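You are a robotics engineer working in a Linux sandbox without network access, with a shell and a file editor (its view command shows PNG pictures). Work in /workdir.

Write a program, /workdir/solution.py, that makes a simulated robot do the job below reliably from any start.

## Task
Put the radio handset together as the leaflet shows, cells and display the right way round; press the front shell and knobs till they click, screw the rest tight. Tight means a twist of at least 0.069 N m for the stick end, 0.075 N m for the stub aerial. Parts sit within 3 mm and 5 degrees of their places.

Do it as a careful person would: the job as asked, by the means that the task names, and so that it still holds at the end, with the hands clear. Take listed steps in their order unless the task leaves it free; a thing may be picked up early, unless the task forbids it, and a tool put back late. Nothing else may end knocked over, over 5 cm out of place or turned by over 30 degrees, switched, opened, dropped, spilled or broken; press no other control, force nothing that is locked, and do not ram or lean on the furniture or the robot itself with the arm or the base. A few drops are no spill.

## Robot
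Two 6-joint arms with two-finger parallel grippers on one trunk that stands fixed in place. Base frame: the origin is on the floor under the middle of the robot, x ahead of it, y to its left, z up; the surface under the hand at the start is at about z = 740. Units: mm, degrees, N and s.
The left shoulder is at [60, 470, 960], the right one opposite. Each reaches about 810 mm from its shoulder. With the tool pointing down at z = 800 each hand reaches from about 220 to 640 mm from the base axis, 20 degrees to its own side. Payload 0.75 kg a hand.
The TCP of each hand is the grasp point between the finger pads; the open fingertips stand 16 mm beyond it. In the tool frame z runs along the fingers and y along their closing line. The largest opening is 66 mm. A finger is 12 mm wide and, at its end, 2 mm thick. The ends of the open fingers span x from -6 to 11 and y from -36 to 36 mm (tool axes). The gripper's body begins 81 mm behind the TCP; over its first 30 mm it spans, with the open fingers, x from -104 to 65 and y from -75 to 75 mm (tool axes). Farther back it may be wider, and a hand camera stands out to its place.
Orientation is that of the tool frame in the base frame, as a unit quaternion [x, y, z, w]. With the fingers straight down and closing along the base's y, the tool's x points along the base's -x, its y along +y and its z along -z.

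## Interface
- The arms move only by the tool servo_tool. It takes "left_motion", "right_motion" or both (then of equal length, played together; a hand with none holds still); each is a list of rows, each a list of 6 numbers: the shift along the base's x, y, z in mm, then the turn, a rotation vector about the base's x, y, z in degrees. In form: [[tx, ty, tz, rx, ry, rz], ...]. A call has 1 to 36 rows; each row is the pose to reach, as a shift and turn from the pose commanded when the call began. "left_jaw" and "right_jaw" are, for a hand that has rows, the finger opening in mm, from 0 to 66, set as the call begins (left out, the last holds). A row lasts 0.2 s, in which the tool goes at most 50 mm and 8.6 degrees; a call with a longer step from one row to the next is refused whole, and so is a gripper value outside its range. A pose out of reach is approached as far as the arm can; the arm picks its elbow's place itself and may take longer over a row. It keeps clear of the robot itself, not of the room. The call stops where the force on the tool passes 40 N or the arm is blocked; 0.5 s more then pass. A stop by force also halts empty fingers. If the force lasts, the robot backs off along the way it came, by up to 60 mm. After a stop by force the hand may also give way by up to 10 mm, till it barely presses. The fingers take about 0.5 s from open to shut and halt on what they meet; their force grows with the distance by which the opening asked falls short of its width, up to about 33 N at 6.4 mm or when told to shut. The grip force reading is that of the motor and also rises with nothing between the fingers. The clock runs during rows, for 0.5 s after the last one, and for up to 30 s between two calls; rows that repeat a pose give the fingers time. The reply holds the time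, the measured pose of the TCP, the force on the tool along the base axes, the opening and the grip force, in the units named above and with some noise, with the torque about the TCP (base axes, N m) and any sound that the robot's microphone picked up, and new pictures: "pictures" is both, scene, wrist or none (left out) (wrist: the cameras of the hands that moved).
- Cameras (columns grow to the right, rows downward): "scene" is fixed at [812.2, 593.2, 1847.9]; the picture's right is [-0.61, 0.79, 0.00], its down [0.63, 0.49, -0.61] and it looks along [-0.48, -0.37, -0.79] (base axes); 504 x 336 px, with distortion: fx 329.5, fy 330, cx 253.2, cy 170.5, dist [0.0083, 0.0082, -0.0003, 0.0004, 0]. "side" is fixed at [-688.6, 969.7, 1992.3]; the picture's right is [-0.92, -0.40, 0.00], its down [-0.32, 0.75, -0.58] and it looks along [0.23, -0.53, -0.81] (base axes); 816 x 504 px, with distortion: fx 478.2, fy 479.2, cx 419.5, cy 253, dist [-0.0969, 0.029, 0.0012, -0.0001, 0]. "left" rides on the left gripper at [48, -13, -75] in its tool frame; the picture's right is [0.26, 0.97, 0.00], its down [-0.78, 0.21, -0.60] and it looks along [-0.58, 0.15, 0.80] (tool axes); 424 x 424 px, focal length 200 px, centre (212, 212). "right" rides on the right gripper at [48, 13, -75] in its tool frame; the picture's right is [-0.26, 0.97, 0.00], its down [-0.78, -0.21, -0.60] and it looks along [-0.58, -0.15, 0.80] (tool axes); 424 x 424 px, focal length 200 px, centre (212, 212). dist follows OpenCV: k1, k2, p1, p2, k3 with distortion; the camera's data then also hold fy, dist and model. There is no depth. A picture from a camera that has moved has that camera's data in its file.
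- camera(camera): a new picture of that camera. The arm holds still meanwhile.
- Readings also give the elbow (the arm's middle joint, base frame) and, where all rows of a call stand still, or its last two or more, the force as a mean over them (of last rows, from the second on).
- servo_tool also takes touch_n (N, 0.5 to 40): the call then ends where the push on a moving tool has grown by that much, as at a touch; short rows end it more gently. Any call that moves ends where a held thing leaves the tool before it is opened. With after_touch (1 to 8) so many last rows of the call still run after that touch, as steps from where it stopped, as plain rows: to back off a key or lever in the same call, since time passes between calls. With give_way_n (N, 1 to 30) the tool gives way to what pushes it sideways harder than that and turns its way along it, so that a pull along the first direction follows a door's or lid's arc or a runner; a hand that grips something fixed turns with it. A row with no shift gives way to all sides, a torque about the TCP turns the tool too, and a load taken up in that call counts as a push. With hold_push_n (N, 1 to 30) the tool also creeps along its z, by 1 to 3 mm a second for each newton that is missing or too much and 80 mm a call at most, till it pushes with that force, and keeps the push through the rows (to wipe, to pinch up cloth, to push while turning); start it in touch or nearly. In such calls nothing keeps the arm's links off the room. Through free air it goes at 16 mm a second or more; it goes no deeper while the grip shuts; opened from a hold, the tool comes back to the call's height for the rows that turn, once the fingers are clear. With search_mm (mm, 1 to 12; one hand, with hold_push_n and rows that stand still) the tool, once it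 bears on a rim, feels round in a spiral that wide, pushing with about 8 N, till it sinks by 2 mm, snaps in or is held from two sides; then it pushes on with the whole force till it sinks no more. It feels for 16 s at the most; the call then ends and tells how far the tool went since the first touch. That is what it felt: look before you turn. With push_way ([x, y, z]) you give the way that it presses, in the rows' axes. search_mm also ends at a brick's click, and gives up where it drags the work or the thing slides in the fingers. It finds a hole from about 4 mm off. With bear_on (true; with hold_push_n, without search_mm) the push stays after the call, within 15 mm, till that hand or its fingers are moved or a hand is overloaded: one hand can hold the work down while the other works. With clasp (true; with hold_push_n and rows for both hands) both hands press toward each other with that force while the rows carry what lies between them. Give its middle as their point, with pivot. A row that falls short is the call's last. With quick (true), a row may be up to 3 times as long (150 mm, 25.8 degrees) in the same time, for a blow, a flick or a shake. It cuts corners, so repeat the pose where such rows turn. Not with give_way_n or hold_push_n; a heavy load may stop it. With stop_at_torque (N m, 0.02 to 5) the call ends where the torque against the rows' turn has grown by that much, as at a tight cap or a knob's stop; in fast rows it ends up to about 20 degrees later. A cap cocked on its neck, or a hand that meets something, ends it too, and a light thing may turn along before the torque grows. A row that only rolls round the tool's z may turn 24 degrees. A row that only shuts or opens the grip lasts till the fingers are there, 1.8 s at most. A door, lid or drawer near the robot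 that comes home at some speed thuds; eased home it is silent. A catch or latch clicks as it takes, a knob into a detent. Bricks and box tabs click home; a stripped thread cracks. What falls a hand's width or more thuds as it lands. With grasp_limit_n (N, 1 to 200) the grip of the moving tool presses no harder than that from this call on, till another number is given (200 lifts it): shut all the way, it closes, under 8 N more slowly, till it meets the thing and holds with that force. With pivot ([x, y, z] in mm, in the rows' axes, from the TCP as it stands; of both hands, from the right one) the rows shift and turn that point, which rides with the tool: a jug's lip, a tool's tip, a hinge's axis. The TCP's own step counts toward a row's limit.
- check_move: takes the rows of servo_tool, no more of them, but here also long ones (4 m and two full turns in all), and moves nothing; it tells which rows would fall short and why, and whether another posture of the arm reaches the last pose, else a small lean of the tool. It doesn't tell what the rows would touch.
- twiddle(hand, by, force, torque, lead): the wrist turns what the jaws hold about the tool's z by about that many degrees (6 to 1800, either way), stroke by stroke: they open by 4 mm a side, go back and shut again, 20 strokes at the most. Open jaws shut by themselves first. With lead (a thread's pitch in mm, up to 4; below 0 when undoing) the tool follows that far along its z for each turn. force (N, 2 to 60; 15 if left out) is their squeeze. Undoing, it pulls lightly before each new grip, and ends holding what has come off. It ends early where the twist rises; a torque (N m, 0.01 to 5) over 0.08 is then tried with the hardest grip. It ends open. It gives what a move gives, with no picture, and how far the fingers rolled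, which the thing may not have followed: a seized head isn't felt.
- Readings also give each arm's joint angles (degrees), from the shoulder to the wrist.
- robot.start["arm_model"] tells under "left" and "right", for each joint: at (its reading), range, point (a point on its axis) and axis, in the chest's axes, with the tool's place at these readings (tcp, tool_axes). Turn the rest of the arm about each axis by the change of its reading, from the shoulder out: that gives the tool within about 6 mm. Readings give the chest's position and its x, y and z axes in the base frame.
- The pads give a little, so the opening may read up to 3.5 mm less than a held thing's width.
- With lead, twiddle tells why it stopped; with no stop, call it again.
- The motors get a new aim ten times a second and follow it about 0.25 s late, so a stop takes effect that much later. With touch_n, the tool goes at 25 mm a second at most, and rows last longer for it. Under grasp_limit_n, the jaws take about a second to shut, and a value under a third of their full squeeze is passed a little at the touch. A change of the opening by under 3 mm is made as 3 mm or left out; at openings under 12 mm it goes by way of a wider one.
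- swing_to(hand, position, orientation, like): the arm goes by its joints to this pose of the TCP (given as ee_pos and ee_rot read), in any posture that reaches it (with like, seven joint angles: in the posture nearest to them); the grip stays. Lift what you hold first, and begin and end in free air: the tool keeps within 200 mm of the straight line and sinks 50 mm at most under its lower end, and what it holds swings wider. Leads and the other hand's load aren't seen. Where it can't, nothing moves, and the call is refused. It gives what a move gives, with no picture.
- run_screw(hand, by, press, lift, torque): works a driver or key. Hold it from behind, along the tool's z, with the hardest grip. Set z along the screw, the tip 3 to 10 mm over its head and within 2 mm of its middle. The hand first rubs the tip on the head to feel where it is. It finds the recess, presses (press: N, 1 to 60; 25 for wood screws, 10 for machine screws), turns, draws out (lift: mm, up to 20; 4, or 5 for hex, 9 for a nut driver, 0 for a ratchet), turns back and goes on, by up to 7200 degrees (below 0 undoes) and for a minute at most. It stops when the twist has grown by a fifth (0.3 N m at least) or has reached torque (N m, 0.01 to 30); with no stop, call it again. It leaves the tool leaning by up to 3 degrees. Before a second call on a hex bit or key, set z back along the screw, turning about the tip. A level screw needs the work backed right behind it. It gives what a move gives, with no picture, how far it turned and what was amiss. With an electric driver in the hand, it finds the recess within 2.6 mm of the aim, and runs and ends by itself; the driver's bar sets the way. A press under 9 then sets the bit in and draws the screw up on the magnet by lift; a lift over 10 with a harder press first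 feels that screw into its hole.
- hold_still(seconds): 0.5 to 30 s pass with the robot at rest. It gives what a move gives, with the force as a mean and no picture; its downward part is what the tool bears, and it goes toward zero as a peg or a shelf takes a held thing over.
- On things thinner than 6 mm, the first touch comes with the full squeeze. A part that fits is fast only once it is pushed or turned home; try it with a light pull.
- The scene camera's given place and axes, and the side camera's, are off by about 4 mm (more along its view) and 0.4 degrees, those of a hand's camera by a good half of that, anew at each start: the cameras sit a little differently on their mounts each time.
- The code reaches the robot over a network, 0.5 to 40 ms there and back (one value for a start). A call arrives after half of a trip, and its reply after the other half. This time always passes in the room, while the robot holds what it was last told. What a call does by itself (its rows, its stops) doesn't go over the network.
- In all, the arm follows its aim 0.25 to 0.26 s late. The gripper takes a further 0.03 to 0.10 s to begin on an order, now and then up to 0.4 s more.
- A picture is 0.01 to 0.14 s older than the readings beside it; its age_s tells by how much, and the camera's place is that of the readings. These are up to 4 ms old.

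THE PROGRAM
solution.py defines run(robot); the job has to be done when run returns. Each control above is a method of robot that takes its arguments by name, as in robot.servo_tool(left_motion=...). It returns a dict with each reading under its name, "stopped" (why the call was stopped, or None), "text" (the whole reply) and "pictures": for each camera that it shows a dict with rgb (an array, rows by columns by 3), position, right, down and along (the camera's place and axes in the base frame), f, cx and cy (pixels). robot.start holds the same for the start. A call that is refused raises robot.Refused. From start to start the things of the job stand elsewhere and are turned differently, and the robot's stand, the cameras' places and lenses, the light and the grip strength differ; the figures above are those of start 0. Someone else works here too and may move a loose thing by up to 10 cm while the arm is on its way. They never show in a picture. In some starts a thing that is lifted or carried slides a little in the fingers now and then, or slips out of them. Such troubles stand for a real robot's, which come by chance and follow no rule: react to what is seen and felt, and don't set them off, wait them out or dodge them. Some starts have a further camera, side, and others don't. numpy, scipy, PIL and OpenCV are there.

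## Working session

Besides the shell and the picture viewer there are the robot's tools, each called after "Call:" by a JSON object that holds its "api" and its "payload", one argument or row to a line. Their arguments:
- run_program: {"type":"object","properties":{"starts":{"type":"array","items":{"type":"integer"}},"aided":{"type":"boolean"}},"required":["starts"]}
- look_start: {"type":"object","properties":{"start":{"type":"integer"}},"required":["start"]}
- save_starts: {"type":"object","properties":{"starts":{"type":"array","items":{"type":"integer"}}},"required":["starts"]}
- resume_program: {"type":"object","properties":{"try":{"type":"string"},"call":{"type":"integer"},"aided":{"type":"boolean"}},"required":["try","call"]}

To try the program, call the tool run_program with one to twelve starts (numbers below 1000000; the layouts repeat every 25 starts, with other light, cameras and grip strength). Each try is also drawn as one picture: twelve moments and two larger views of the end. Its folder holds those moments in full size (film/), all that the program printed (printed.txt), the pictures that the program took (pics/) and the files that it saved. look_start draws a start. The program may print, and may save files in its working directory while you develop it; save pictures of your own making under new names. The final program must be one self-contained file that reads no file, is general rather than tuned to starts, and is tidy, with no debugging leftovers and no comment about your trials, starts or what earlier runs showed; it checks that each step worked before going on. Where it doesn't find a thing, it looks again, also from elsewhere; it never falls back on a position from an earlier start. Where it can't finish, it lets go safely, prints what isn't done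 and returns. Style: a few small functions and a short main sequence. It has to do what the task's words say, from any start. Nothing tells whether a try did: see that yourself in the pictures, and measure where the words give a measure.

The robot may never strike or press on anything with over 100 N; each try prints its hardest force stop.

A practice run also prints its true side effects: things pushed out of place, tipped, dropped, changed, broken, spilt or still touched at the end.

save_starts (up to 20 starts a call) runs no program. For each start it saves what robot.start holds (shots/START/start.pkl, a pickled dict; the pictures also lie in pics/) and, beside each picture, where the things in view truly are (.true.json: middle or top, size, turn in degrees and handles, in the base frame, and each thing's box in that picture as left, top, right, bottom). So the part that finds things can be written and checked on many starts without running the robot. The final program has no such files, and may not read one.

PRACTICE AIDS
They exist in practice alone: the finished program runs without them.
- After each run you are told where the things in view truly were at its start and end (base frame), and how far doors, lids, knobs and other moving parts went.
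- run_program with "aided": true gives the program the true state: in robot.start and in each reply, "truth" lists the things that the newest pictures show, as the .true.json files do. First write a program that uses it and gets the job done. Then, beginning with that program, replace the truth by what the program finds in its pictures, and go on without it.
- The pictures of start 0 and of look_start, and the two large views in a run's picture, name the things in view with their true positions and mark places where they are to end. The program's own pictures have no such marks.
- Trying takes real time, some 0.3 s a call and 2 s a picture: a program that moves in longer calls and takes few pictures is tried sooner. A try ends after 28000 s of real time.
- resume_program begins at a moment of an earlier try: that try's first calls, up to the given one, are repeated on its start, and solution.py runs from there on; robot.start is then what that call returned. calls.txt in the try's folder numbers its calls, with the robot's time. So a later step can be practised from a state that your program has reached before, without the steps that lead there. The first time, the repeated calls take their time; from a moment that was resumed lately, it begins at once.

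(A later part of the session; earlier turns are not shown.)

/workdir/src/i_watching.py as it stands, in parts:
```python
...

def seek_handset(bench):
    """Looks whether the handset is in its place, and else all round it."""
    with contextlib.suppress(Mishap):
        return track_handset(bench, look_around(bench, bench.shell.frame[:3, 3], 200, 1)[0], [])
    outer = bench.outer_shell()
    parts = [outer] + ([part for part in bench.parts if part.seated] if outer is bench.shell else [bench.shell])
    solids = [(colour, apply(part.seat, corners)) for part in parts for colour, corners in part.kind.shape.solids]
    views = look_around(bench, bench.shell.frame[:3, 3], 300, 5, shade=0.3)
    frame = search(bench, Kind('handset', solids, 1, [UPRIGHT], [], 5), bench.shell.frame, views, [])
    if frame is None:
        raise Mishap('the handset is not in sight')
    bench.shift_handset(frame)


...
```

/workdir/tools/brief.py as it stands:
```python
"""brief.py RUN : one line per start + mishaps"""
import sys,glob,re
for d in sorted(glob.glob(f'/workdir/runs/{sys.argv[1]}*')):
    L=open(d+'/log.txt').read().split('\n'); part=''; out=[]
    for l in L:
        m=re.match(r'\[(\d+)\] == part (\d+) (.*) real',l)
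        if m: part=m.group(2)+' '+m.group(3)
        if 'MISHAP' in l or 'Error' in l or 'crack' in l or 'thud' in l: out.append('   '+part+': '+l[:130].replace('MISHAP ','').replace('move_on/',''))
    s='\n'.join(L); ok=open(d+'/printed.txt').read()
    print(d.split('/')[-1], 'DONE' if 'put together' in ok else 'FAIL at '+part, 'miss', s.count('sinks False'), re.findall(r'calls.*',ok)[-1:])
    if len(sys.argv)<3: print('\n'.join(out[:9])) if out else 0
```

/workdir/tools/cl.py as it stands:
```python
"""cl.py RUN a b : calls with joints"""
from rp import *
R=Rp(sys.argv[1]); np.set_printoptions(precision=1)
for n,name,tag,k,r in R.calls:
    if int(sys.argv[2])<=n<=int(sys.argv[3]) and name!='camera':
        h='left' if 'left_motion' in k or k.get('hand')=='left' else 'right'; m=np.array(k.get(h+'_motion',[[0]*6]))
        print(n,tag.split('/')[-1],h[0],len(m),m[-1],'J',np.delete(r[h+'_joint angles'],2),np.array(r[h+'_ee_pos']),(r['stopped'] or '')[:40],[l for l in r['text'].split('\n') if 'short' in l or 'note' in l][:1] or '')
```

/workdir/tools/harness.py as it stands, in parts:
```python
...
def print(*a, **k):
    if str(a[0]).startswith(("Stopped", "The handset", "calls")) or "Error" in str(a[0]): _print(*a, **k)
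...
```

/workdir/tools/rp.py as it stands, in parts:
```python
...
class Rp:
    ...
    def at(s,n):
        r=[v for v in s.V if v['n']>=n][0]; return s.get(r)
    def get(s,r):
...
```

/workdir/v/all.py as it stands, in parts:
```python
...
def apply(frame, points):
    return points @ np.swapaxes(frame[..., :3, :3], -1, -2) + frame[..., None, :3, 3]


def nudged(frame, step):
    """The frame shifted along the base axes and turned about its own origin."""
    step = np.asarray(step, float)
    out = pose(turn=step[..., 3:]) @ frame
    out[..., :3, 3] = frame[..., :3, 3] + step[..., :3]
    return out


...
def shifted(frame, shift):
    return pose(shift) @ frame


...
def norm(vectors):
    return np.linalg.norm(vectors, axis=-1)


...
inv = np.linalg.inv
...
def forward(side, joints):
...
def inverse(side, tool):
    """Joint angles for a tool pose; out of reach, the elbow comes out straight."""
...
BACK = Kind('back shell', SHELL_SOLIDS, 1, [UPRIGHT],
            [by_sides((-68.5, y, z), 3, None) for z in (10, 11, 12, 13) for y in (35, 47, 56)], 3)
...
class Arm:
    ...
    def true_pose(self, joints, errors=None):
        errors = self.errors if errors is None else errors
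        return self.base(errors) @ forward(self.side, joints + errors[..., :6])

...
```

Call:
{"api": "run_program", "payload": {
  "starts": [301,302,304,305,306,307,308,309,310,311,319,320],
  "aided": true
}}

```text
start 301: the program ran to its end; ended at 1991 s after 1017 calls; force stops 0; side effects: none; picture: runs/034_start301/film.png
truly, at the start (base frame, mm): handset cell middle [422.0, 314.0, 763.0], turned -143.0 degrees; handset cell middle [439.0, 157.0, 763.0], turned 157.0 degrees; radio module middle [401.0, 31.0, 759.0], turned 54.0 degrees; display unit middle [575.0, -181.0, 767.0], turned 68.0 degrees; toggle switch middle [636.0, -240.0, 778.0], turned -71.0 degrees; toggle switch middle [533.0, -249.0, 778.0], turned -111.0 degrees; toggle switch middle [370.0, -262.0, 747.0], turned -72.0 degrees; toggle switch middle [678.0, -289.0, 778.0], turned 95.0 degrees; potentiometer middle [621.0, -341.0, 747.0], turned 34.0 degrees; stick gimbal middle [740.0, -263.0, 772.0], turned -141.0 degrees; potentiometer middle [396.0, -109.0, 760.0], turned -171.0 degrees; stick gimbal middle [729.0, -158.0, 774.0], turned 20.0 degrees; trim knob middle [460.0, -209.0, 761.0], turned -90.0 degrees; stick end middle [541.0, -130.0, 761.0], turned -44.0 degrees; trim knob middle [472.0, -279.0, 761.0], turned 114.0 degrees; stick end middle [443.0, 74.0, 761.0], turned -54.0 degrees
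truly, at the end (base frame, mm): handset cell middle [412.0, 567.0, 753.0], turned -91.0 degrees; handset cell middle [411.0, 472.0, 753.0], turned -91.0 degrees; radio module middle [479.0, 519.0, 753.0], turned -91.0 degrees; display unit middle [443.0, 519.0, 757.0], turned -91.0 degrees; toggle switch middle [511.0, 592.0, 768.0], turned -1.0 degrees; toggle switch middle [511.0, 568.0, 768.0], turned -1.0 degrees; toggle switch middle [510.0, 468.0, 768.0], turned -91.0 degrees; toggle switch middle [509.0, 444.0, 768.0], turned -1.0 degrees; stick gimbal middle [465.0, 571.0, 769.0], turned 89.0 degrees; potentiometer middle [510.0, 496.0, 764.0], turned -1.0 degrees; stick gimbal middle [464.0, 467.0, 769.0], turned -1.0 degrees; trim knob middle [511.0, 540.0, 783.0], turned -76.0 degrees; trim knob middle [510.0, 496.0, 783.0], turned 142.0 degrees; stick end middle [465.0, 571.0, 795.0], turned -160.0 degrees; handset front shell middle [456.0, 519.0, 771.0], turned -91.0 degrees; stub aerial middle [542.0, 517.0, 809.0], turned -59.0 degrees
The handset is put together.
calls 1017 real 2059s cpu 95s

start 302: the program ran to its end; ended at 2204 s after 1036 calls; force stops 0; side effects: none; picture: runs/034_start302/film.png
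truly, at the start (base frame, mm): handset cell middle [383.0, 492.0, 749.0], turned -31.0 degrees; handset cell middle [316.0, 293.0, 763.0], turned -126.0 degrees; radio module middle [316.0, -56.0, 763.0], turned -101.0 degrees; display unit middle [534.0, -277.0, 754.0], turned 161.0 degrees; toggle switch middle [334.0, 142.0, 778.0], turned 81.0 degrees; toggle switch middle [282.0, 6.0, 764.0], turned 135.0 degrees; toggle switch middle [419.0, -75.0, 778.0], turned -21.0 degrees; toggle switch middle [496.0, -149.0, 778.0], turned 176.0 degrees; potentiometer middle [427.0, 208.0, 774.0], turned 94.0 degrees; stick gimbal middle [551.0, -130.0, 779.0], turned 52.0 degrees; potentiometer middle [391.0, -294.0, 760.0], turned 147.0 degrees; stick gimbal middle [603.0, 54.0, 779.0], turned 85.0 degrees; trim knob middle [382.0, -207.0, 761.0], turned -115.0 degrees; stick end middle [293.0, 51.0, 749.0], turned 166.0 degrees; trim knob middle [382.0, -267.0, 748.0], turned -13.0 degrees; stick end middle [369.0, 346.0, 761.0], turned 20.0 degrees
truly, at the end (base frame, mm): handset cell middle [426.0, 316.0, 767.0], turned -91.0 degrees; handset cell middle [424.0, 223.0, 767.0], turned -91.0 degrees; radio module middle [492.0, 268.0, 767.0], turned 89.0 degrees; display unit middle [456.0, 269.0, 771.0], turned -91.0 degrees; toggle switch middle [526.0, 341.0, 782.0], turned 89.0 degrees; toggle switch middle [526.0, 317.0, 782.0], turned 179.0 degrees; toggle switch middle [523.0, 217.0, 782.0], turned -1.0 degrees; toggle switch middle [523.0, 193.0, 782.0], turned -91.0 degrees; potentiometer middle [524.0, 245.0, 778.0], turned -1.0 degrees; stick gimbal middle [479.0, 320.0, 783.0], turned 179.0 degrees; potentiometer middle [525.0, 289.0, 778.0],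 turned -1.0 degrees; stick gimbal middle [477.0, 217.0, 783.0], turned -1.0 degrees; trim knob middle [525.0, 289.0, 797.0], turned -99.0 degrees; stick end middle [479.0, 320.0, 809.0], turned -149.0 degrees; trim knob middle [524.0, 245.0, 797.0], turned -2.0 degrees; stick end middle [477.0, 217.0, 812.0], turned -97.0 degrees
Stopped: gave up on the stick end. Not done: stick end, aerial
calls 1036 real 2218s cpu 221s

start 304: the program ran to its end; ended at 1700 s after 855 calls; force stops 0; side effects: none; picture: runs/034_start304/film.png
truly, at the start (base frame, mm): handset cell middle [322.0, 287.0, 749.0], turned 118.0 degrees; handset cell middle [370.0, 226.0, 763.0], turned 147.0 degrees; radio module middle [529.0, -316.0, 749.0], turned -3.0 degrees; display unit middle [575.0, -318.0, 753.0], turned 85.0 degrees; toggle switch middle [656.0, -327.0, 747.0], turned -171.0 degrees; toggle switch middle [386.0, -24.0, 778.0], turned 60.0 degrees; toggle switch middle [346.0, -58.0, 764.0], turned 25.0 degrees; toggle switch middle [418.0, 117.0, 778.0], turned -36.0 degrees; potentiometer middle [339.0, -251.0, 747.0], turned 152.0 degrees; stick gimbal middle [681.0, 51.0, 772.0], turned 1.0 degrees; potentiometer middle [373.0, -117.0, 774.0], turned 65.0 degrees; stick gimbal middle [673.0, -83.0, 775.0], turned -145.0 degrees; trim knob middle [410.0, -209.0, 761.0], turned -90.0 degrees; stick end middle [519.0, -102.0, 761.0], turned 76.0 degrees; trim knob middle [414.0, -276.0, 761.0], turned -102.0 degrees; stick end middle [330.0, -314.0, 747.0], turned -144.0 degrees
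truly, at the end (base frame, mm): handset cell middle [567.0, 495.0, 753.0], turned 105.0 degrees; handset cell middle [543.0, 586.0, 753.0], turned 105.0 degrees; radio module middle [491.0, 523.0, 753.0], turned -75.0 degrees; display unit middle [525.0, 532.0, 757.0], turned 105.0 degrees; toggle switch middle [479.0, 444.0, 768.0], turned 15.0 degrees; toggle switch middle [473.0, 467.0, 768.0], turned -75.0 degrees; toggle switch middle [446.0, 563.0, 768.0], turned -75.0 degrees; toggle switch middle [440.0, 586.0, 768.0], turned 105.0 degrees; potentiometer middle [454.0, 536.0, 764.0], turned 105.0 degrees; stick gimbal middle [518.0, 476.0, 769.0], turned -165.0 degrees; potentiometer middle [465.0, 494.0, 764.0], turned -165.0 degrees; stick gimbal middle [490.0, 577.0, 769.0], turned 105.0 degrees; trim knob middle [465.0, 494.0, 783.0], turned -44.0 degrees; stick end middle [490.0, 577.0, 795.0], turned -131.0 degrees; trim knob middle [454.0, 536.0, 783.0], turned -173.0 degrees; stick end middle [518.0, 476.0, 795.0], turned -152.0 degrees
The handset is put together.
calls 855 real 1791s cpu 83s

start 305: the program ran to its end; ended at 1693 s after 879 calls; force stops 0; side effects: none; picture: runs/034_start305/film.png
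truly, at the start (base frame, mm): handset cell middle [416.0, 383.0, 749.0], turned -156.0 degrees; handset cell middle [419.0, 262.0, 763.0], turned -77.0 degrees; radio module middle [432.0, -156.0, 763.0], turned 59.0 degrees; display unit middle [380.0, -48.0, 767.0], turned 153.0 degrees; toggle switch middle [554.0, -326.0, 764.0], turned -169.0 degrees; toggle switch middle [351.0, 34.0, 764.0], turned 179.0 degrees; toggle switch middle [504.0, -108.0, 778.0], turned 107.0 degrees; toggle switch middle [445.0, -201.0, 778.0], turned 121.0 degrees; potentiometer middle [332.0, 104.0, 747.0], turned -149.0 degrees; stick gimbal middle [631.0, -148.0, 779.0], turned -139.0 degrees; potentiometer middle [338.0, -137.0, 747.0], turned -121.0 degrees; stick gimbal middle [707.0, -261.0, 765.0], turned 154.0 degrees; trim knob middle [394.0, -217.0, 761.0], turned -89.0 degrees; stick end middle [335.0, -168.0, 747.0], turned -77.0 degrees; trim knob middle [400.0, -286.0, 761.0], turned 15.0 degrees; stick end middle [346.0, 309.0, 749.0], turned -143.0 degrees
truly, at the end (base frame, mm): handset cell middle [481.0, 567.0, 753.0], turned -171.0 degrees; handset cell middle [388.0, 553.0, 753.0], turned -171.0 degrees; radio module middle [445.0, 494.0, 753.0], turned -171.0 degrees; display unit middle [440.0, 529.0, 757.0], turned -171.0 degrees; toggle switch middle [523.0, 474.0, 768.0], turned 9.0 degrees; toggle switch middle [500.0, 470.0, 768.0], turned -171.0 degrees; toggle switch middle [401.0, 455.0, 768.0], turned -171.0 degrees; toggle switch middle [377.0, 451.0, 768.0], turned -171.0 degrees; potentiometer middle [472.0, 466.0, 764.0], turned -171.0 degrees; stick gimbal middle [495.0, 516.0, 769.0], turned -171.0 degrees; potentiometer middle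 [428.0, 459.0, 764.0], turned 9.0 degrees; stick gimbal middle [392.0, 500.0, 769.0], turned 9.0 degrees; trim knob middle [472.0, 466.0, 783.0], turned -121.0 degrees; stick end middle [392.0, 500.0, 796.0], turned 117.0 degrees; trim knob middle [428.0, 459.0, 783.0], turned -136.0 degrees; stick end middle [495.0, 516.0, 796.0], turned -169.0 degrees
The handset is put together.
calls 879 real 1811s cpu 78s

start 306: the program ran to its end; ended at 2066 s after 1031 calls; force stops 0; side effects: gs video1 b was pushed out of place; gs video1 a was pushed out of place; gs video1 lead was pushed out of place; picture: runs/034_start306/film.png
truly, at the start (base frame, mm): handset cell middle [338.0, 276.0, 749.0], turned -146.0 degrees; handset cell middle [402.0, -14.0, 763.0], turned 175.0 degrees; radio module middle [673.0, -435.0, 758.0], turned -63.0 degrees; display unit middle [337.0, -278.0, 760.0], turned -136.0 degrees; toggle switch middle [507.0, -285.0, 778.0], turned -113.0 degrees; toggle switch middle [492.0, -367.0, 778.0], turned 112.0 degrees; toggle switch middle [413.0, -486.0, 764.0], turned -100.0 degrees; toggle switch middle [453.0, -230.0, 778.0], turned 88.0 degrees; potentiometer middle [388.0, -232.0, 774.0], turned 127.0 degrees; stick gimbal middle [606.0, -427.0, 779.0], turned -106.0 degrees; potentiometer middle [485.0, -234.0, 774.0], turned 92.0 degrees; stick gimbal middle [674.0, -117.0, 775.0], turned 70.0 degrees; trim knob middle [415.0, -389.0, 761.0], turned -14.0 degrees; stick end middle [346.0, -393.0, 747.0], turned 159.0 degrees; trim knob middle [397.0, -436.0, 761.0], turned 79.0 degrees; stick end middle [332.0, 109.0, 747.0], turned 180.0 degrees
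truly, at the end (base frame, mm): handset cell middle [450.0, 279.0, 753.0], turned 31.0 degrees; handset cell middle [531.0, 328.0, 753.0], turned 31.0 degrees; radio module middle [456.0, 361.0, 753.0], turned 31.0 degrees; display unit middle [474.0, 330.0, 757.0], turned 31.0 degrees; toggle switch middle [376.0, 350.0, 768.0], turned 121.0 degrees; toggle switch middle [396.0, 363.0, 768.0], turned -59.0 degrees; toggle switch middle [482.0, 414.0, 768.0], turned -59.0 degrees; toggle switch middle [503.0, 426.0, 768.0], turned 121.0 degrees; potentiometer middle [420.0, 377.0, 764.0], turned 31.0 degrees; stick gimbal middle [419.0, 322.0, 769.0], turned 121.0 degrees; potentiometer middle [458.0, 399.0, 764.0], turned -148.0 degrees; stick gimbal middle [507.0, 375.0, 769.0], turned -149.0 degrees; trim knob middle [458.0, 399.0, 783.0], turned 109.0 degrees; stick end middle [419.0, 322.0, 795.0], turned 134.0 degrees; trim knob middle [420.0, 377.0, 783.0], turned 107.0 degrees; handset front shell middle [467.0, 342.0, 771.0], turned 31.0 degrees
Stopped: gave up on the stick end. Not done: stick end, aerial
calls 1031 real 2111s cpu 106s

start 307: the program ran to its end; ended at 1899 s after 996 calls; force stops 0; side effects: none; picture: runs/034_start307/film.png
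truly, at the start (base frame, mm): handset cell middle [363.0, 200.0, 763.0], turned -179.0 degrees; handset cell middle [336.0, 116.0, 763.0], turned 114.0 degrees; radio module middle [524.0, -253.0, 763.0], turned 16.0 degrees; display unit middle [325.0, -109.0, 767.0], turned -63.0 degrees; toggle switch middle [294.0, -234.0, 764.0], turned -133.0 degrees; toggle switch middle [391.0, 100.0, 778.0], turned 65.0 degrees; toggle switch middle [437.0, -378.0, 764.0], turned 133.0 degrees; toggle switch middle [504.0, -343.0, 778.0], turned -104.0 degrees; potentiometer middle [412.0, 133.0, 774.0], turned 86.0 degrees; stick gimbal middle [593.0, -277.0, 779.0], turned 28.0 degrees; potentiometer middle [542.0, -342.0, 774.0], turned -122.0 degrees; stick gimbal middle [608.0, -49.0, 779.0], turned 33.0 degrees; trim knob middle [360.0, -200.0, 761.0], turned 180.0 degrees; stick end middle [293.0, -171.0, 749.0], turned -150.0 degrees; trim knob middle [345.0, -311.0, 761.0], turned -31.0 degrees; stick end middle [326.0, -277.0, 761.0], turned 144.0 degrees
truly, at the end (base frame, mm): handset cell middle [451.0, 518.0, 753.0], turned 178.0 degrees; radio module middle [402.0, 453.0, 753.0], turned 178.0 degrees; display unit middle [403.0, 489.0, 757.0], turned 178.0 degrees; toggle switch middle [474.0, 418.0, 768.0], turned -2.0 degrees; toggle switch middle [451.0, 419.0, 768.0], turned -2.0 degrees; toggle switch middle [350.0, 423.0, 768.0], turned 88.0 degrees; toggle switch middle [326.0, 424.0, 768.0], turned 88.0 degrees; potentiometer middle [422.0, 420.0, 764.0], turned -3.0 degrees; stick gimbal middle [454.0, 465.0, 769.0], turned -3.0 degrees; potentiometer middle [378.0, 422.0, 764.0], turned 87.0 degrees; stick gimbal middle [350.0, 469.0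, 769.0], turned 178.0 degrees; trim knob middle [422.0, 420.0, 783.0], turned 63.0 degrees; stick end middle [454.0, 465.0, 796.0], turned -87.0 degrees; trim knob middle [378.0, 422.0, 783.0], turned -110.0 degrees; stick end middle [350.0, 469.0, 795.0], turned -33.0 degrees; handset front shell middle [403.0, 475.0, 771.0], turned 178.0 degrees
The handset is put together.
calls 996 real 2028s cpu 108s

start 308: the program ran to its end; ended at 2078 s after 1044 calls; force stops 0; side effects: none; picture: runs/034_start308/film.png
truly, at the start (base frame, mm): handset cell middle [339.0, 192.0, 763.0], turned -12.0 degrees; handset cell middle [315.0, 28.0, 763.0], turned -166.0 degrees; radio module middle [529.0, -349.0, 763.0], turned 90.0 degrees; display unit middle [285.0, -54.0, 760.0], turned -21.0 degrees; toggle switch middle [591.0, -435.0, 778.0], turned -174.0 degrees; toggle switch middle [356.0, -193.0, 778.0], turned -107.0 degrees; toggle switch middle [287.0, -258.0, 764.0], turned -76.0 degrees; toggle switch middle [396.0, -397.0, 778.0], turned -27.0 degrees; potentiometer middle [422.0, -494.0, 760.0], turned 94.0 degrees; stick gimbal middle [626.0, -204.0, 775.0], turned 130.0 degrees; potentiometer middle [530.0, -481.0, 760.0], turned -72.0 degrees; stick gimbal middle [631.0, 35.0, 773.0], turned 13.0 degrees; trim knob middle [369.0, -354.0, 761.0], turned 55.0 degrees; stick end middle [362.0, -56.0, 761.0], turned -171.0 degrees; trim knob middle [361.0, -444.0, 761.0], turned 75.0 degrees; stick end middle [400.0, 23.0, 761.0], turned -137.0 degrees
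truly, at the end (base frame, mm): handset cell middle [469.0, 266.0, 753.0], turned 39.0 degrees; handset cell middle [541.0, 326.0, 753.0], turned 39.0 degrees; radio module middle [463.0, 348.0, 753.0], turned -141.0 degrees; display unit middle [486.0, 320.0, 757.0], turned 39.0 degrees; toggle switch middle [385.0, 326.0, 768.0], turned -141.0 degrees; toggle switch middle [404.0, 341.0, 768.0], turned 39.0 degrees; toggle switch middle [482.0, 404.0, 768.0], turned -141.0 degrees; toggle switch middle [500.0, 419.0, 768.0], turned 39.0 degrees; potentiometer middle [426.0, 359.0, 764.0], turned -51.0 degrees; stick gimbal middle [432.0, 304.0, 769.0], turned -141.0 degrees; potentiometer middle [460.0, 387.0, 764.0], turned -51.0 degrees; stick gimbal middle [513.0, 370.0, 769.0], turned 39.0 degrees; trim knob middle [460.0, 387.0, 783.0], turned 120.0 degrees; stick end middle [513.0, 370.0, 796.0], turned 165.0 degrees; trim knob middle [426.0, 359.0, 783.0], turned -101.0 degrees; stick end middle [432.0, 304.0, 796.0], turned -18.0 degrees
The handset is put together.
calls 1044 real 2112s cpu 122s

start 309: the program ran to its end; ended at 1809 s after 1018 calls; force stops 0; side effects: none; picture: runs/034_start309/film.png
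truly, at the start (base frame, mm): handset cell middle [379.0, 172.0, 749.0], turned -91.0 degrees; handset cell middle [465.0, 103.0, 763.0], turned 90.0 degrees; radio module middle [412.0, -221.0, 763.0], turned 12.0 degrees; display unit middle [394.0, -135.0, 762.0], turned -47.0 degrees; toggle switch middle [509.0, -392.0, 778.0], turned -37.0 degrees; toggle switch middle [597.0, 51.0, 778.0], turned -51.0 degrees; toggle switch middle [715.0, -408.0, 764.0], turned 76.0 degrees; toggle switch middle [616.0, -420.0, 764.0], turned -121.0 degrees; potentiometer middle [451.0, 23.0, 774.0], turned 37.0 degrees; stick gimbal middle [699.0, -238.0, 779.0], turned 41.0 degrees; potentiometer middle [474.0, -425.0, 760.0], turned 119.0 degrees; stick gimbal middle [748.0, -351.0, 765.0], turned -59.0 degrees; trim knob middle [459.0, -343.0, 761.0], turned -28.0 degrees; stick end middle [570.0, 94.0, 761.0], turned -128.0 degrees; trim knob middle [447.0, -387.0, 761.0], turned -48.0 degrees; stick end middle [415.0, 68.0, 761.0], turned 140.0 degrees
truly, at the end (base frame, mm): handset cell middle [550.0, 398.0, 753.0], turned 14.0 degrees; handset cell middle [459.0, 374.0, 753.0], turned 14.0 degrees; radio module middle [488.0, 451.0, 753.0], turned 14.0 degrees; display unit middle [496.0, 416.0, 757.0], turned 14.0 degrees; toggle switch middle [408.0, 464.0, 768.0], turned 14.0 degrees; toggle switch middle [432.0, 470.0, 768.0], turned -166.0 degrees; toggle switch middle [529.0, 494.0, 768.0], turned -76.0 degrees; toggle switch middle [616.0, -420.0, 764.0], turned -121.0 degrees; potentiometer middle [451.0, 23.0, 774.0], turned 37.0 degrees; stick gimbal middle [699.0, -238.0, 779.0], turned 41.0 degrees; potentiometer middle [474.0, -425.0, 760.0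], turned 119.0 degrees; stick gimbal middle [748.0, -351.0, 765.0], turned -59.0 degrees; trim knob middle [459.0, -343.0, 761.0], turned -28.0 degrees; trim knob middle [447.0, -387.0, 761.0], turned -48.0 degrees; handset front shell middle [574.0, 232.0, 773.0], turned 90.0 degrees; stub aerial middle [595.0, -360.0, 794.0], turned -90.0 degrees
Stopped: gave up on the white toggle. Not done: white toggle, potentiometer, potentiometer, red gimbal, blue gimbal, front shell, knob, knob, stick end, stick end, aerial
calls 1018 real 1730s cpu 253s

start 310: the program ran to its end; ended at 1700 s after 1148 calls; force stops 0; side effects: hs cell0 on the floor; picture: runs/034_start310/film.png
truly, at the start (base frame, mm): handset cell middle [317.0, 181.0, 749.0], turned -111.0 degrees; handset cell middle [443.0, 72.0, 763.0], turned -165.0 degrees; radio module middle [539.0, -229.0, 763.0], turned -172.0 degrees; display unit middle [608.0, -413.0, 761.0], turned 138.0 degrees; toggle switch middle [347.0, -140.0, 764.0], turned -61.0 degrees; toggle switch middle [407.0, -407.0, 764.0], turned -127.0 degrees; toggle switch middle [375.0, -244.0, 778.0], turned 89.0 degrees; toggle switch middle [325.0, -283.0, 764.0], turned -49.0 degrees; potentiometer middle [330.0, -49.0, 760.0], turned 34.0 degrees; stick gimbal middle [688.0, -375.0, 772.0], turned -11.0 degrees; potentiometer middle [552.0, -425.0, 747.0], turned -101.0 degrees; stick gimbal middle [675.0, -59.0, 774.0], turned 179.0 degrees; trim knob middle [439.0, -242.0, 761.0], turned 7.0 degrees; stick end middle [333.0, 58.0, 747.0], turned -147.0 degrees; trim knob middle [422.0, -341.0, 761.0], turned -69.0 degrees; stick end middle [475.0, -419.0, 747.0], turned -164.0 degrees
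truly, at the end (base frame, mm): handset cell middle [243.0, 220.0, 9.0], turned 45.0 degrees; handset cell middle [436.0, 374.0, 753.0], turned 15.0 degrees; radio module middle [465.0, 450.0, 753.0], turned 14.0 degrees; display unit middle [608.0, -413.0, 761.0], turned 139.0 degrees; toggle switch middle [347.0, -140.0, 764.0], turned -61.0 degrees; toggle switch middle [407.0, -407.0, 764.0], turned -127.0 degrees; toggle switch middle [375.0, -244.0, 778.0], turned 89.0 degrees; toggle switch middle [325.0, -283.0, 764.0], turned -49.0 degrees; potentiometer middle [330.0, -49.0, 760.0], turned 34.0 degrees; stick gimbal middle [689.0, -377.0, 771.0], turned -11.0 degrees; potentiometer middle [552.0, -425.0, 747.0], turned -101.0 degrees; stick gimbal middle [509.0, 63.0, 779.0], turned 179.0 degrees; trim knob middle [439.0, -242.0, 761.0], turned 7.0 degrees; trim knob middle [422.0, -341.0, 761.0], turned -69.0 degrees; stick end middle [475.0, -419.0, 747.0], turned -164.0 degrees; handset front shell middle [570.0, 249.0, 773.0], turned -79.0 degrees
Stopped: gave up on the cell. Not done: cell, display, red toggle, yellow toggle, green toggle, white toggle, potentiometer, potentiometer, red gimbal, blue gimbal, front shell, knob, knob, stick end, stick end, aerial
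calls 1148 real 1752s cpu 381s

start 311: the program ran to its end; ended at 1738 s after 891 calls; force stops 0; side effects: gs video1 b was pushed out of place; gs video1 lead was pushed out of place; picture: runs/034_start311/film.png
truly, at the start (base frame, mm): handset cell middle [459.0, 284.0, 756.0], turned 117.0 degrees; handset cell middle [390.0, 131.0, 763.0], turned 113.0 degrees; radio module middle [458.0, -358.0, 763.0], turned -28.0 degrees; display unit middle [547.0, -445.0, 753.0], turned 75.0 degrees; toggle switch middle [346.0, -383.0, 764.0], turned -138.0 degrees; toggle switch middle [364.0, -148.0, 778.0], turned -167.0 degrees; toggle switch middle [425.0, -421.0, 764.0], turned -42.0 degrees; toggle switch middle [409.0, -184.0, 778.0], turned 149.0 degrees; potentiometer middle [465.0, -293.0, 774.0], turned -139.0 degrees; stick gimbal middle [679.0, -176.0, 774.0], turned 130.0 degrees; potentiometer middle [688.0, -393.0, 760.0], turned -61.0 degrees; stick gimbal middle [694.0, -340.0, 765.0], turned -12.0 degrees; trim knob middle [420.0, -276.0, 761.0], turned -10.0 degrees; stick end middle [370.0, 239.0, 761.0], turned -38.0 degrees; trim knob middle [410.0, -356.0, 761.0], turned -90.0 degrees; stick end middle [332.0, -38.0, 747.0], turned 171.0 degrees
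truly, at the end (base frame, mm): handset cell middle [516.0, 385.0, 753.0], turned 55.0 degrees; handset cell middle [461.0, 309.0, 753.0], turned 55.0 degrees; radio module middle [434.0, 386.0, 753.0], turned -125.0 degrees; display unit middle [464.0, 365.0, 757.0], turned 55.0 degrees; toggle switch middle [365.0, 344.0, 768.0], turned -35.0 degrees; toggle switch middle [379.0, 364.0, 768.0], turned 145.0 degrees; toggle switch middle [436.0, 445.0, 768.0], turned 55.0 degrees; toggle switch middle [450.0, 465.0, 768.0], turned 145.0 degrees; potentiometer middle [394.0, 387.0, 764.0], turned -35.0 degrees; stick gimbal middle [415.0, 336.0, 769.0], turned 55.0 degrees; potentiometer middle [420.0, 422.0, 764.0], turned -35.0 degrees; stick gimbal middle [476.0, 420.0, 769.0], turned -125.0 degrees; trim knob middle [394.0, 387.0, 783.0], turned -144.0 degrees; stick end middle [432.0, 353.0, 782.0], turned 1.0 degrees; trim knob middle [420.0, 422.0, 783.0], turned 63.0 degrees; handset front shell middle [452.0, 373.0, 771.0], turned 55.0 degrees
Stopped: gave up on the stick end. Not done: stick end, stick end, aerial
calls 891 real 1833s cpu 110s

start 319: the program ran to its end; ended at 751 s after 410 calls; force stops 0; side effects: none; picture: runs/034_start319/film.png
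truly, at the start (base frame, mm): handset cell middle [460.0, 185.0, 763.0], turned 175.0 degrees; handset cell middle [390.0, 87.0, 749.0], turned 75.0 degrees; radio module middle [633.0, -477.0, 752.0], turned 140.0 degrees; display unit middle [595.0, -275.0, 767.0], turned 90.0 degrees; toggle switch middle [399.0, -64.0, 764.0], turned 56.0 degrees; toggle switch middle [431.0, -217.0, 778.0], turned -145.0 degrees; toggle switch middle [386.0, -290.0, 764.0], turned -111.0 degrees; toggle switch middle [694.0, -473.0, 764.0], turned 13.0 degrees; potentiometer middle [509.0, -311.0, 774.0], turned 176.0 degrees; stick gimbal middle [676.0, -394.0, 779.0], turned 106.0 degrees; potentiometer middle [545.0, -267.0, 774.0], turned 162.0 degrees; stick gimbal middle [687.0, -301.0, 779.0], turned 11.0 degrees; trim knob middle [460.0, -359.0, 761.0], turned -90.0 degrees; stick end middle [504.0, 140.0, 761.0], turned 58.0 degrees; trim knob middle [427.0, -465.0, 748.0], turned 4.0 degrees; stick end middle [434.0, -3.0, 761.0], turned 13.0 degrees
truly, at the end (base frame, mm): handset cell middle [468.0, 300.0, 753.0], turned 14.0 degrees; handset cell middle [559.0, 322.0, 753.0], turned 14.0 degrees; radio module middle [497.0, 376.0, 753.0], turned 14.0 degrees; display unit middle [506.0, 341.0, 757.0], turned 14.0 degrees; toggle switch middle [417.0, 389.0, 768.0], turned 14.0 degrees; toggle switch middle [441.0, 395.0, 768.0], turned -76.0 degrees; toggle switch middle [538.0, 419.0, 768.0], turned -76.0 degrees; toggle switch middle [694.0, -473.0, 764.0], turned 13.0 degrees; potentiometer middle [509.0, -311.0, 774.0], turned 176.0 degrees; stick gimbal middle [676.0, -394.0, 779.0], turned 106.0 degrees; potentiometer middle [545.0, -267.0, 774.0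], turned 162.0 degrees; stick gimbal middle [687.0, -301.0, 779.0], turned 11.0 degrees; stick end middle [504.0, 140.0, 761.0], turned 58.0 degrees; trim knob middle [427.0, -465.0, 748.0], turned 4.0 degrees; handset front shell middle [605.0, 102.0, 773.0], turned -90.0 degrees; stub aerial middle [595.0, -410.0, 794.0], turned -90.0 degrees
Stopped: gave up on the white toggle. Not done: white toggle, potentiometer, potentiometer, red gimbal, blue gimbal, front shell, knob, knob, stick end, stick end, aerial
calls 410 real 847s cpu 101s

start 320: the program ran to its end; ended at 1727 s after 919 calls; force stops 0; side effects: none; picture: runs/034_start320/film.png
truly, at the start (base frame, mm): handset cell middle [444.0, 372.0, 749.0], turned 170.0 degrees; handset cell middle [392.0, 237.0, 763.0], turned 65.0 degrees; radio module middle [650.0, -317.0, 749.0], turned -117.0 degrees; display unit middle [411.0, 69.0, 767.0], turned 89.0 degrees; toggle switch middle [339.0, -261.0, 764.0], turned 5.0 degrees; toggle switch middle [334.0, -60.0, 764.0], turned 134.0 degrees; toggle switch middle [325.0, -168.0, 764.0], turned -169.0 degrees; toggle switch middle [577.0, -339.0, 764.0], turned 75.0 degrees; potentiometer middle [376.0, -231.0, 774.0], turned 162.0 degrees; stick gimbal middle [643.0, -254.0, 779.0], turned -179.0 degrees; potentiometer middle [441.0, -140.0, 774.0], turned 116.0 degrees; stick gimbal middle [682.0, 66.0, 772.0], turned 6.0 degrees; trim knob middle [402.0, -156.0, 761.0], turned -141.0 degrees; stick end middle [408.0, -38.0, 761.0], turned -95.0 degrees; trim knob middle [404.0, -277.0, 761.0], turned 150.0 degrees; stick end middle [406.0, -118.0, 761.0], turned -125.0 degrees
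truly, at the end (base frame, mm): radio module middle [439.0, 517.0, 753.0], turned -104.0 degrees; display unit middle [404.0, 526.0, 757.0], turned -103.0 degrees; toggle switch middle [487.0, 582.0, 768.0], turned 77.0 degrees; toggle switch middle [482.0, 559.0, 768.0], turned 166.0 degrees; toggle switch middle [459.0, 461.0, 768.0], turned 77.0 degrees; toggle switch middle [453.0, 438.0, 768.0], turned -104.0 degrees; potentiometer middle [465.0, 489.0, 764.0], turned 77.0 degrees; stick gimbal middle [437.0, 571.0, 769.0], turned -103.0 degrees; potentiometer middle [475.0, 531.0, 764.0], turned -13.0 degrees; stick gimbal middle [413.0, 470.0, 769.0], turned 166.0 degrees; trim knob middle [475.0, 531.0, 783.0], turned 50.0 degrees; stick end middle [437.0, 571.0, 796.0], turned -167.0 degrees; trim knob middle [465.0, 489.0, 783.0], turned -10.0 degrees; stick end middle [413.0, 470.0, 795.0], turned 19.0 degrees; handset front shell middle [417.0, 522.0, 771.0], turned -103.0 degrees; stub aerial middle [501.0, 502.0, 809.0], turned -39.0 degrees
The handset is put together.
calls 919 real 1783s cpu 86s
```

```bash
cd /workdir; cp -r src v/src034; sed -i "s/l\[:130\]/l[:105]/; s/out\[:9\]/out[:6]/" tools/brief.py; python tools/brief.py 034 | sed 's/stopped in row//; s/seek_handset/sh/; s/recover/rec/'
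```

```text
034_start301 DONE miss 2 ['calls 1017 real 2059s cpu 95s']
   11 red gimbal: [424] put_down/travel  7 (left hand): the held thing left the tool; the comm
   11 red gimbal: [459] straddle something is in the way
034_start302 FAIL at 17 stick end miss 5 ['calls 1036 real 2218s cpu 221s']
   11 red gimbal: [358] move_on the fingers are 38.6 mm apart
   12 blue gimbal: [485] look_over/seat_votes/track_handset the handset is not where it was
   17 stick end: [820] insert/track_handset the handset is not where it was
   17 stick end: [822] rec/free_hands/travel  19 (left hand): the held thing left the tool; the c
   17 stick end: [828] rec/sh/track_handset the handset is not where it was
   17 stick end: [839] rec/sh the handset is not in sight
034_start304 DONE miss 0 ['calls 855 real 1791s cpu 83s']
034_start305 DONE miss 0 ['calls 879 real 1811s cpu 78s']
   14 knob: [499] approach/track it is not where it was
034_start306 FAIL at 17 stick end miss 2 ['calls 1031 real 2111s cpu 106s']
   17 stick end: [788] insert/check_seat it is not in its seat
   17 stick end: [844] insert/check_seat it is not in its seat
   17 stick end: [876] check_hole/track it is not where it was
   17 stick end: [910] check_hole/track it is not where it was
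   17 stick end: [932] approach it does not stay in one place
   17 stick end: [959] straddle something is in the way
034_start307 DONE miss 3 ['calls 996 real 2028s cpu 108s']
   8 white toggle: [257] approach/track it is not where it was
   8 white toggle: [277] approach/track it is not where it was
   14 knob: [573] approach/track it is not where it was
034_start308 DONE miss 1 ['calls 1044 real 2112s cpu 122s']
   12 blue gimbal: [59] straddle something is in the way
   0 back shell: [102] lift  5 (left hand): the held thing left the tool; the commanded pose 
   12 blue gimbal: [536] look_over/seat_votes/track_handset the handset is not where it was
   14 knob: [590] approach/track it is not where it was
   17 stick end: [841] insert/track_handset the handset is not where it was
   17 stick end: [849] rec/sh/track_handset the handset is not where it was
034_start309 FAIL at 8 white toggle miss 0 ['calls 1018 real 1730s cpu 253s']
   12 blue gimbal: [52] approach/track it is not where it was
   0 back shell: [80] put_down/travel  9 (left hand): the held thing left the tool; the comma
   0 back shell: [87] rec/sh/track_handset the handset is not where it was
   6 yellow toggle: [277] approach/track it is not where it was
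   8 white toggle: [406] approach/track it is not where it was
   8 white toggle: [424] approach/track it is not where it was
034_start310 FAIL at 3 cell miss 0 ['calls 1148 real 1752s cpu 381s']
   0 back shell: [81]    SOUND heard thud
   3 cell: [143] approach/track it is not where it was
   3 cell: [208] rec/seek it is not in sight
   3 cell: [260] rec/seek it is not in sight
   3 cell: [312] rec/seek it is not in sight
   3 cell: [364] rec/seek it is not in sight
034_start311 FAIL at 16 stick end miss 2 ['calls 891 real 1833s cpu 110s']
   3 cell: [124] approach/track it is not where it was
   16 stick end: [691] insert/check_seat it is not in its seat
   16 stick end: [721] check_hole/track it is not where it was
   16 stick end: [753] check_hole/track it is not where it was
   16 stick end: [788] check_hole/track it is not where it was
   16 stick end: [822] approach/track it is not where it was
034_start319 FAIL at 8 white toggle miss 0 ['calls 410 real 847s cpu 101s']
   8 white toggle: [290] approach/track it is not where it was
   8 white toggle: [309] approach/track it is not where it was
   8 white toggle: [375] approach/plan no way to take it
   8 white toggle: [377] rec/seek/look_around no way to look at it
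   8 white toggle: [379] rec/seek/look_around no way to look at it
   8 white toggle: [381] rec/seek/look_around no way to look at it
034_start320 DONE miss 0 ['calls 919 real 1783s cpu 86s']
   2 cell: [129] lift  5 (left hand): the held thing left the tool; the commanded pose 
   11 red gimbal: [436] insert/travel  10 (left hand): the held thing left the tool; the comma
```

```bash
cd /workdir; cat > tools/s.sh <<'E'
awk -v a=$2 -v b=$3 '{n=substr($1,2)+0} n>=a && n<=b' /workdir/runs/${1/_/_start}/log.txt | grep -vE "${5:-^$}" | sed "s/  */ /g; s/move \['\([a-z_]*\)'\]/\1/" | cut -c1-${4:-130}
E
chmod +x tools/s.sh; tools/s.sh 034_310 48 82 140 "move "; cd tools; cat > tt.py <<'E'
"""tt.py RUN name a b : truth changes"""
from rp import *
R=Rp(sys.argv[1].replace('_','_start')); L=[]
for n,name,tag,k,r in R.calls:
    for x in r.get('truth') or []:
        if sys.argv[2] in x['name'] and 'centre' in x and not any(norm(np.subtract(c,x['centre']))<2.5 for c in L):
            L.append(x['centre'])
            if int(sys.argv[3])<=n<=int(sys.argv[4]): print(n,tag[-22:],x['centre'],x['tilt'],x['yaw'])
E
python tt.py 034_310 cell 0 90; python cl.py 034_start310 79 82
```

```text
[48] stock [513.1 -69.4 754. ] []
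[48] == part 12 blue gimbal real 190s cpu 31s
[48] plan right cost 43.0 final False w 7.0 open 17.0 tilt 49/50 from [668.3 -58.9 753.6] tilt 25 to [519.5 68.5 765.4] tilt 20
[50] track [673.7 -56.2 750.1] tilt 24 moved [ 5.4 2.7 -3.5 0.9 -1.1 1. ] q 0.29 truth err [ 8.7 2.7 -1.3] tilt 29 yaw 179.0
[50] plan right cost 45.2 final False w 7.0 open 17.0 tilt 55/55 from [673.7 -56.2 750.1] tilt 24 to [519.5 68.5 765.4] tilt 20
[52] track [675.7 -56. 750.7] tilt 24 moved [2. 0.2 0.6 1. 0.5 0.7] q 0.63 truth err [10.9 2.6 -0.8] tilt 29 yaw 179.0
[64] == part 0 back shell real 238s cpu 33s
[64] plan left cost 4.0 final True w 3.0 open 13.0 tilt 10/10 from [513.1 -69.4 754. ] tilt 0 to [473.1 430.6 740. ] tilt 0
[67] track [513.3 -69.6 754.4] tilt 0 moved [ 0.1 -0.2 0.4 0.1 -0.3 -0. ] q 0.92 
[81] SOUND heard thud
1 survey/park [317.0, 181.0, 749.0] 112 -111.0
1 survey/park [443.0, 72.0, 763.0] 0 -165.0
80 ove_on/put_down/travel [280.0, 188.0, 604.0] 80 -40.0
81 ove_on/put_down/travel [243.0, 220.0, 9.0] 123 45.0
79 lift l 4 [ 2.3  4.9  5.3  0.5 -0.   0.3] J [ 49.8  61.1  39.4   4.7  72.5 133.4] [442.5  -6.4 800.3]  
80 travel l 26 [  50.3  192.6   39.1   20.   -20.4 -132.6] J [ 35.   35.3  78.7  -3.7  58.9 -13. ] [493.  179.9 850.6]  
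81 travel l 25 [ -68.6  166.1  -97.1   25.4    0.6 -119.2] J [  22.3   23.9  117.5  -13.8   31.7 -137.5] [429.7 345.6 779.3]  
82 put_down l 8 [  0.7   1.9 -15.6  -0.1   0.    0.3] J [  22.3   26.   117.7  -14.8   29.2 -136.6] [430.2 345.5 765.3]  
```

```bash
cd /workdir/tools; python tt.py 034_310 back 60 90;  python tt.py 034_310 front 0 90; python tt.py 034_310 gimbal 0 90; python - <<'E'
from rp import *
R=Rp('034_start310')
for n,name,tag,k,r in R.calls:
    if 74<=n<=81 and name!='camera': print(n,tag[-12:],r['time_s'],r['right_ee_pos'],r['left_ee_pos'],r['left_contact_force'],r['left_gripper_width'],'right_motion' in k)
E
ls ../runs/034_start310/film | head -20
```

```text
25 survey [570.0, 249.0, 773.0] 0 -79.0
1 survey/park [688.0, -375.0, 772.0] 16 -11.0
1 survey/park [675.0, -59.0, 774.0] 29 179.0
58 move_on/lift [677.0, -61.0, 783.0] 28 179.0
59 move_on/lift [679.0, -63.0, 797.0] 27 179.0
60 ove_on/put_down/travel [520.0, 69.0, 805.0] 24 175.0
61 move_on/put_down [518.0, 70.0, 791.0] 24 175.0
62 ove_on/put_down/let_go [509.0, 63.0, 779.0] 0 179.0
74 move_on/lift 133.9 [296.0, -470.8, 1000.0] [441.1, -8.2, 781.6] [2.0, -1.7, -4.5] 2.2 False
75 move_on/lift 135.4 [295.7, -470.9, 999.8] [440.9, -8.0, 782.1] [7.8, -8.3, -7.6] 2.2 False
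76 move_on/lift 136.9 [295.6, -470.9, 999.8] [440.8, -8.1, 782.6] [8.7, -9.9, -7.3] 2.2 False
77 move_on/lift 138.4 [295.6, -470.9, 999.9] [440.8, -8.1, 783.4] [10.0, -11.8, -9.1] 2.2 False
78 move_on/lift 139.9 [295.5, -470.9, 1000.0] [440.6, -9.0, 791.0] [2.9, -3.1, -2.9] 2.2 False
79 move_on/lift 141.2 [295.5, -470.9, 1000.0] [442.5, -6.4, 800.3] [2.1, -3.3, -3.7] 2.2 False
80 _down/travel 147.0 [295.3, -470.9, 1000.3] [493.0, 179.9, 850.6] [6.1, -4.2, -1.9] 2.2 False
81 _down/travel 152.5 [295.2, -471.0, 1000.6] [429.7, 345.6, 779.3] [0.8, -0.5, 0.3] 2.2 False
00_0s.png
01_40s.png
02_110s.png
03_182s.png
04_256s.png
05_380s.png
06_537s.png
07_765s.png
08_1007s.png
09_1269s.png
10_1489s.png
11_1700s.png
```

```bash
cd /workdir/tools; python - <<'E'
from rp import *
for d in sorted(glob.glob('/workdir/runs/034*')):
    R=Rp(d.split('/')[-1]); o=[]
    for n,name,tag,k,r in R.calls[:130]:
        for x in r.get('truth') or []:
            if 'back' in x['name'] and ('lift' in tag or 'put_down' in tag) and 'left_motion' in k: o.append((n,int(x['centre'][2]),x['tilt'],int(r['left_ee_pos'][2])))
    print(d[-3:],o[:9],[x['name'][:9] for x in R.calls[66][4].get('truth',[])][:0])
R=Rp('034_start310'); print([ (n,[x['name'][-5:] for x in r['truth']]) for n,name,tag,k,r in R.calls if n==79])
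E
python tt.py 034_311 cell 0 130; ../tools/s.sh 034_311 118 136 130 "move "
```

```text
301 [(84, 773, 1, 776), (85, 773, 1, 778), (86, 776, 2, 782), (87, 783, 3, 789), (88, 769, 3, 778), (89, 758, 0, 763), (90, 757, 0, 762), (91, 757, 0, 779), (92, 757, 0, 802)] []
302 [] []
304 [] []
305 [] []
306 [] []
307 [] []
308 [] []
309 [] []
310 [] []
311 [] []
319 [(58, 777, 3, 786), (59, 781, 4, 794), (60, 854, 24, 886), (61, 764, 4, 779), (62, 757, 0, 765), (63, 757, 0, 766), (64, 757, 0, 784), (65, 757, 0, 807), (66, 757, 0, 838)] []
320 [] []
[(79, [' cell', ' cell', 'odule', ' unit', 'witch', 'witch', 'witch', 'witch', 'meter', 'imbal', 'meter', 'imbal', ' knob', ' knob', 'k end', 'shell'])]
1 survey/park [459.0, 284.0, 756.0] 123 117.0
1 survey/park [390.0, 131.0, 763.0] 0 113.0
86 move_on/take_hold [471.0, 294.0, 750.0] 142 119.0
87 move_on/lift [507.0, 315.0, 749.0] 114 119.0
109 move_on/lift [389.0, 131.0, 768.0] 0 113.0
110 move_on/lift [386.0, 129.0, 781.0] 0 114.0
111 move_on/insert/travel [438.0, 375.0, 782.0] 15 15.0
113 sert/sinks_in/sinks_in [437.0, 375.0, 771.0] 15 16.0
115 sert/sinks_in/sinks_in [436.0, 375.0, 763.0] 15 16.0
116 sert/sinks_in/sinks_in [436.0, 376.0, 753.0] 16 16.0
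[121] handset moved [-0.3 0.3 0.3 0.3 -0. -0.3]
[121] shows seated 1 truth err [-2.1 0.1 0.1] tilt 18 yaw 16.0
[121] == part 3 cell real 339s cpu 32s
[121] plan left cost 1.8 final True w 18.0 open 28.0 tilt 19/0 from [471.1 255.3 763.6] tilt 102 to [493.3 391.3 753.2] tilt 90
[124] MISHAP move_on/approach/track it is not where it was
[124] == part 3 cell real 346s cpu 33s
[128] handset moved [-0.2 0.2 -0.2 -0.3 -0. 0.2]
[128] SEEK
```

```bash
cd /workdir/tools; python - <<'E'
from rp import *
R=Rp('034_start310'); b,p,v=R.at(67); a=b.left
C={n:(k,r) for n,name,tag,k,r in R.calls}
J=lambda n:np.delete(C[n][1]['left_joint angles'],2).astype(float)
held=inv(a.true_pose(J(72)))@b.shell.frame
rows=np.array(C[80][0]['left_motion']); end=forward(-1,J(80)); 
start=forward(-1,J(79)); T=nudged(start,rows); T=shifted(T,end[:3,3]-T[-1,:3,3])
P=apply(a.true_pose(inverse(-1,T))@held,BACK.shape.corners)
d=norm((P-(317,181,758))[...,:2]); 
for i in range(4,len(T),2): j=d[i].argmin(); print(i,T[i,:3,3].round(),P[i,j].round(),d[i,j].round(),P[i,:,2].min().round())
E
```

```text
4 [452.   6. 852.] [460.  35. 840.] 205.0 822.0
6 [461.  20. 853.] [475.  48. 842.] 206.0 816.0
8 [468.  36. 853.] [488.  61. 843.] 209.0 810.0
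10 [475.  52. 854.] [445.  15. 838.] 209.0 802.0
12 [480.  68. 854.] [429.  28. 831.] 189.0 794.0
14 [485.  85. 854.] [361.  31. 798.] 156.0 786.0
16 [489. 101. 853.] [356.  76. 790.] 112.0 779.0
18 [492. 119. 853.] [359. 123. 784.] 71.0 773.0
20 [493. 136. 852.] [366. 168. 780.] 51.0 769.0
22 [494. 154. 852.] [361. 179. 784.] 44.0 762.0
24 [494. 171. 851.] [330. 166. 772.] 20.0 755.0
```

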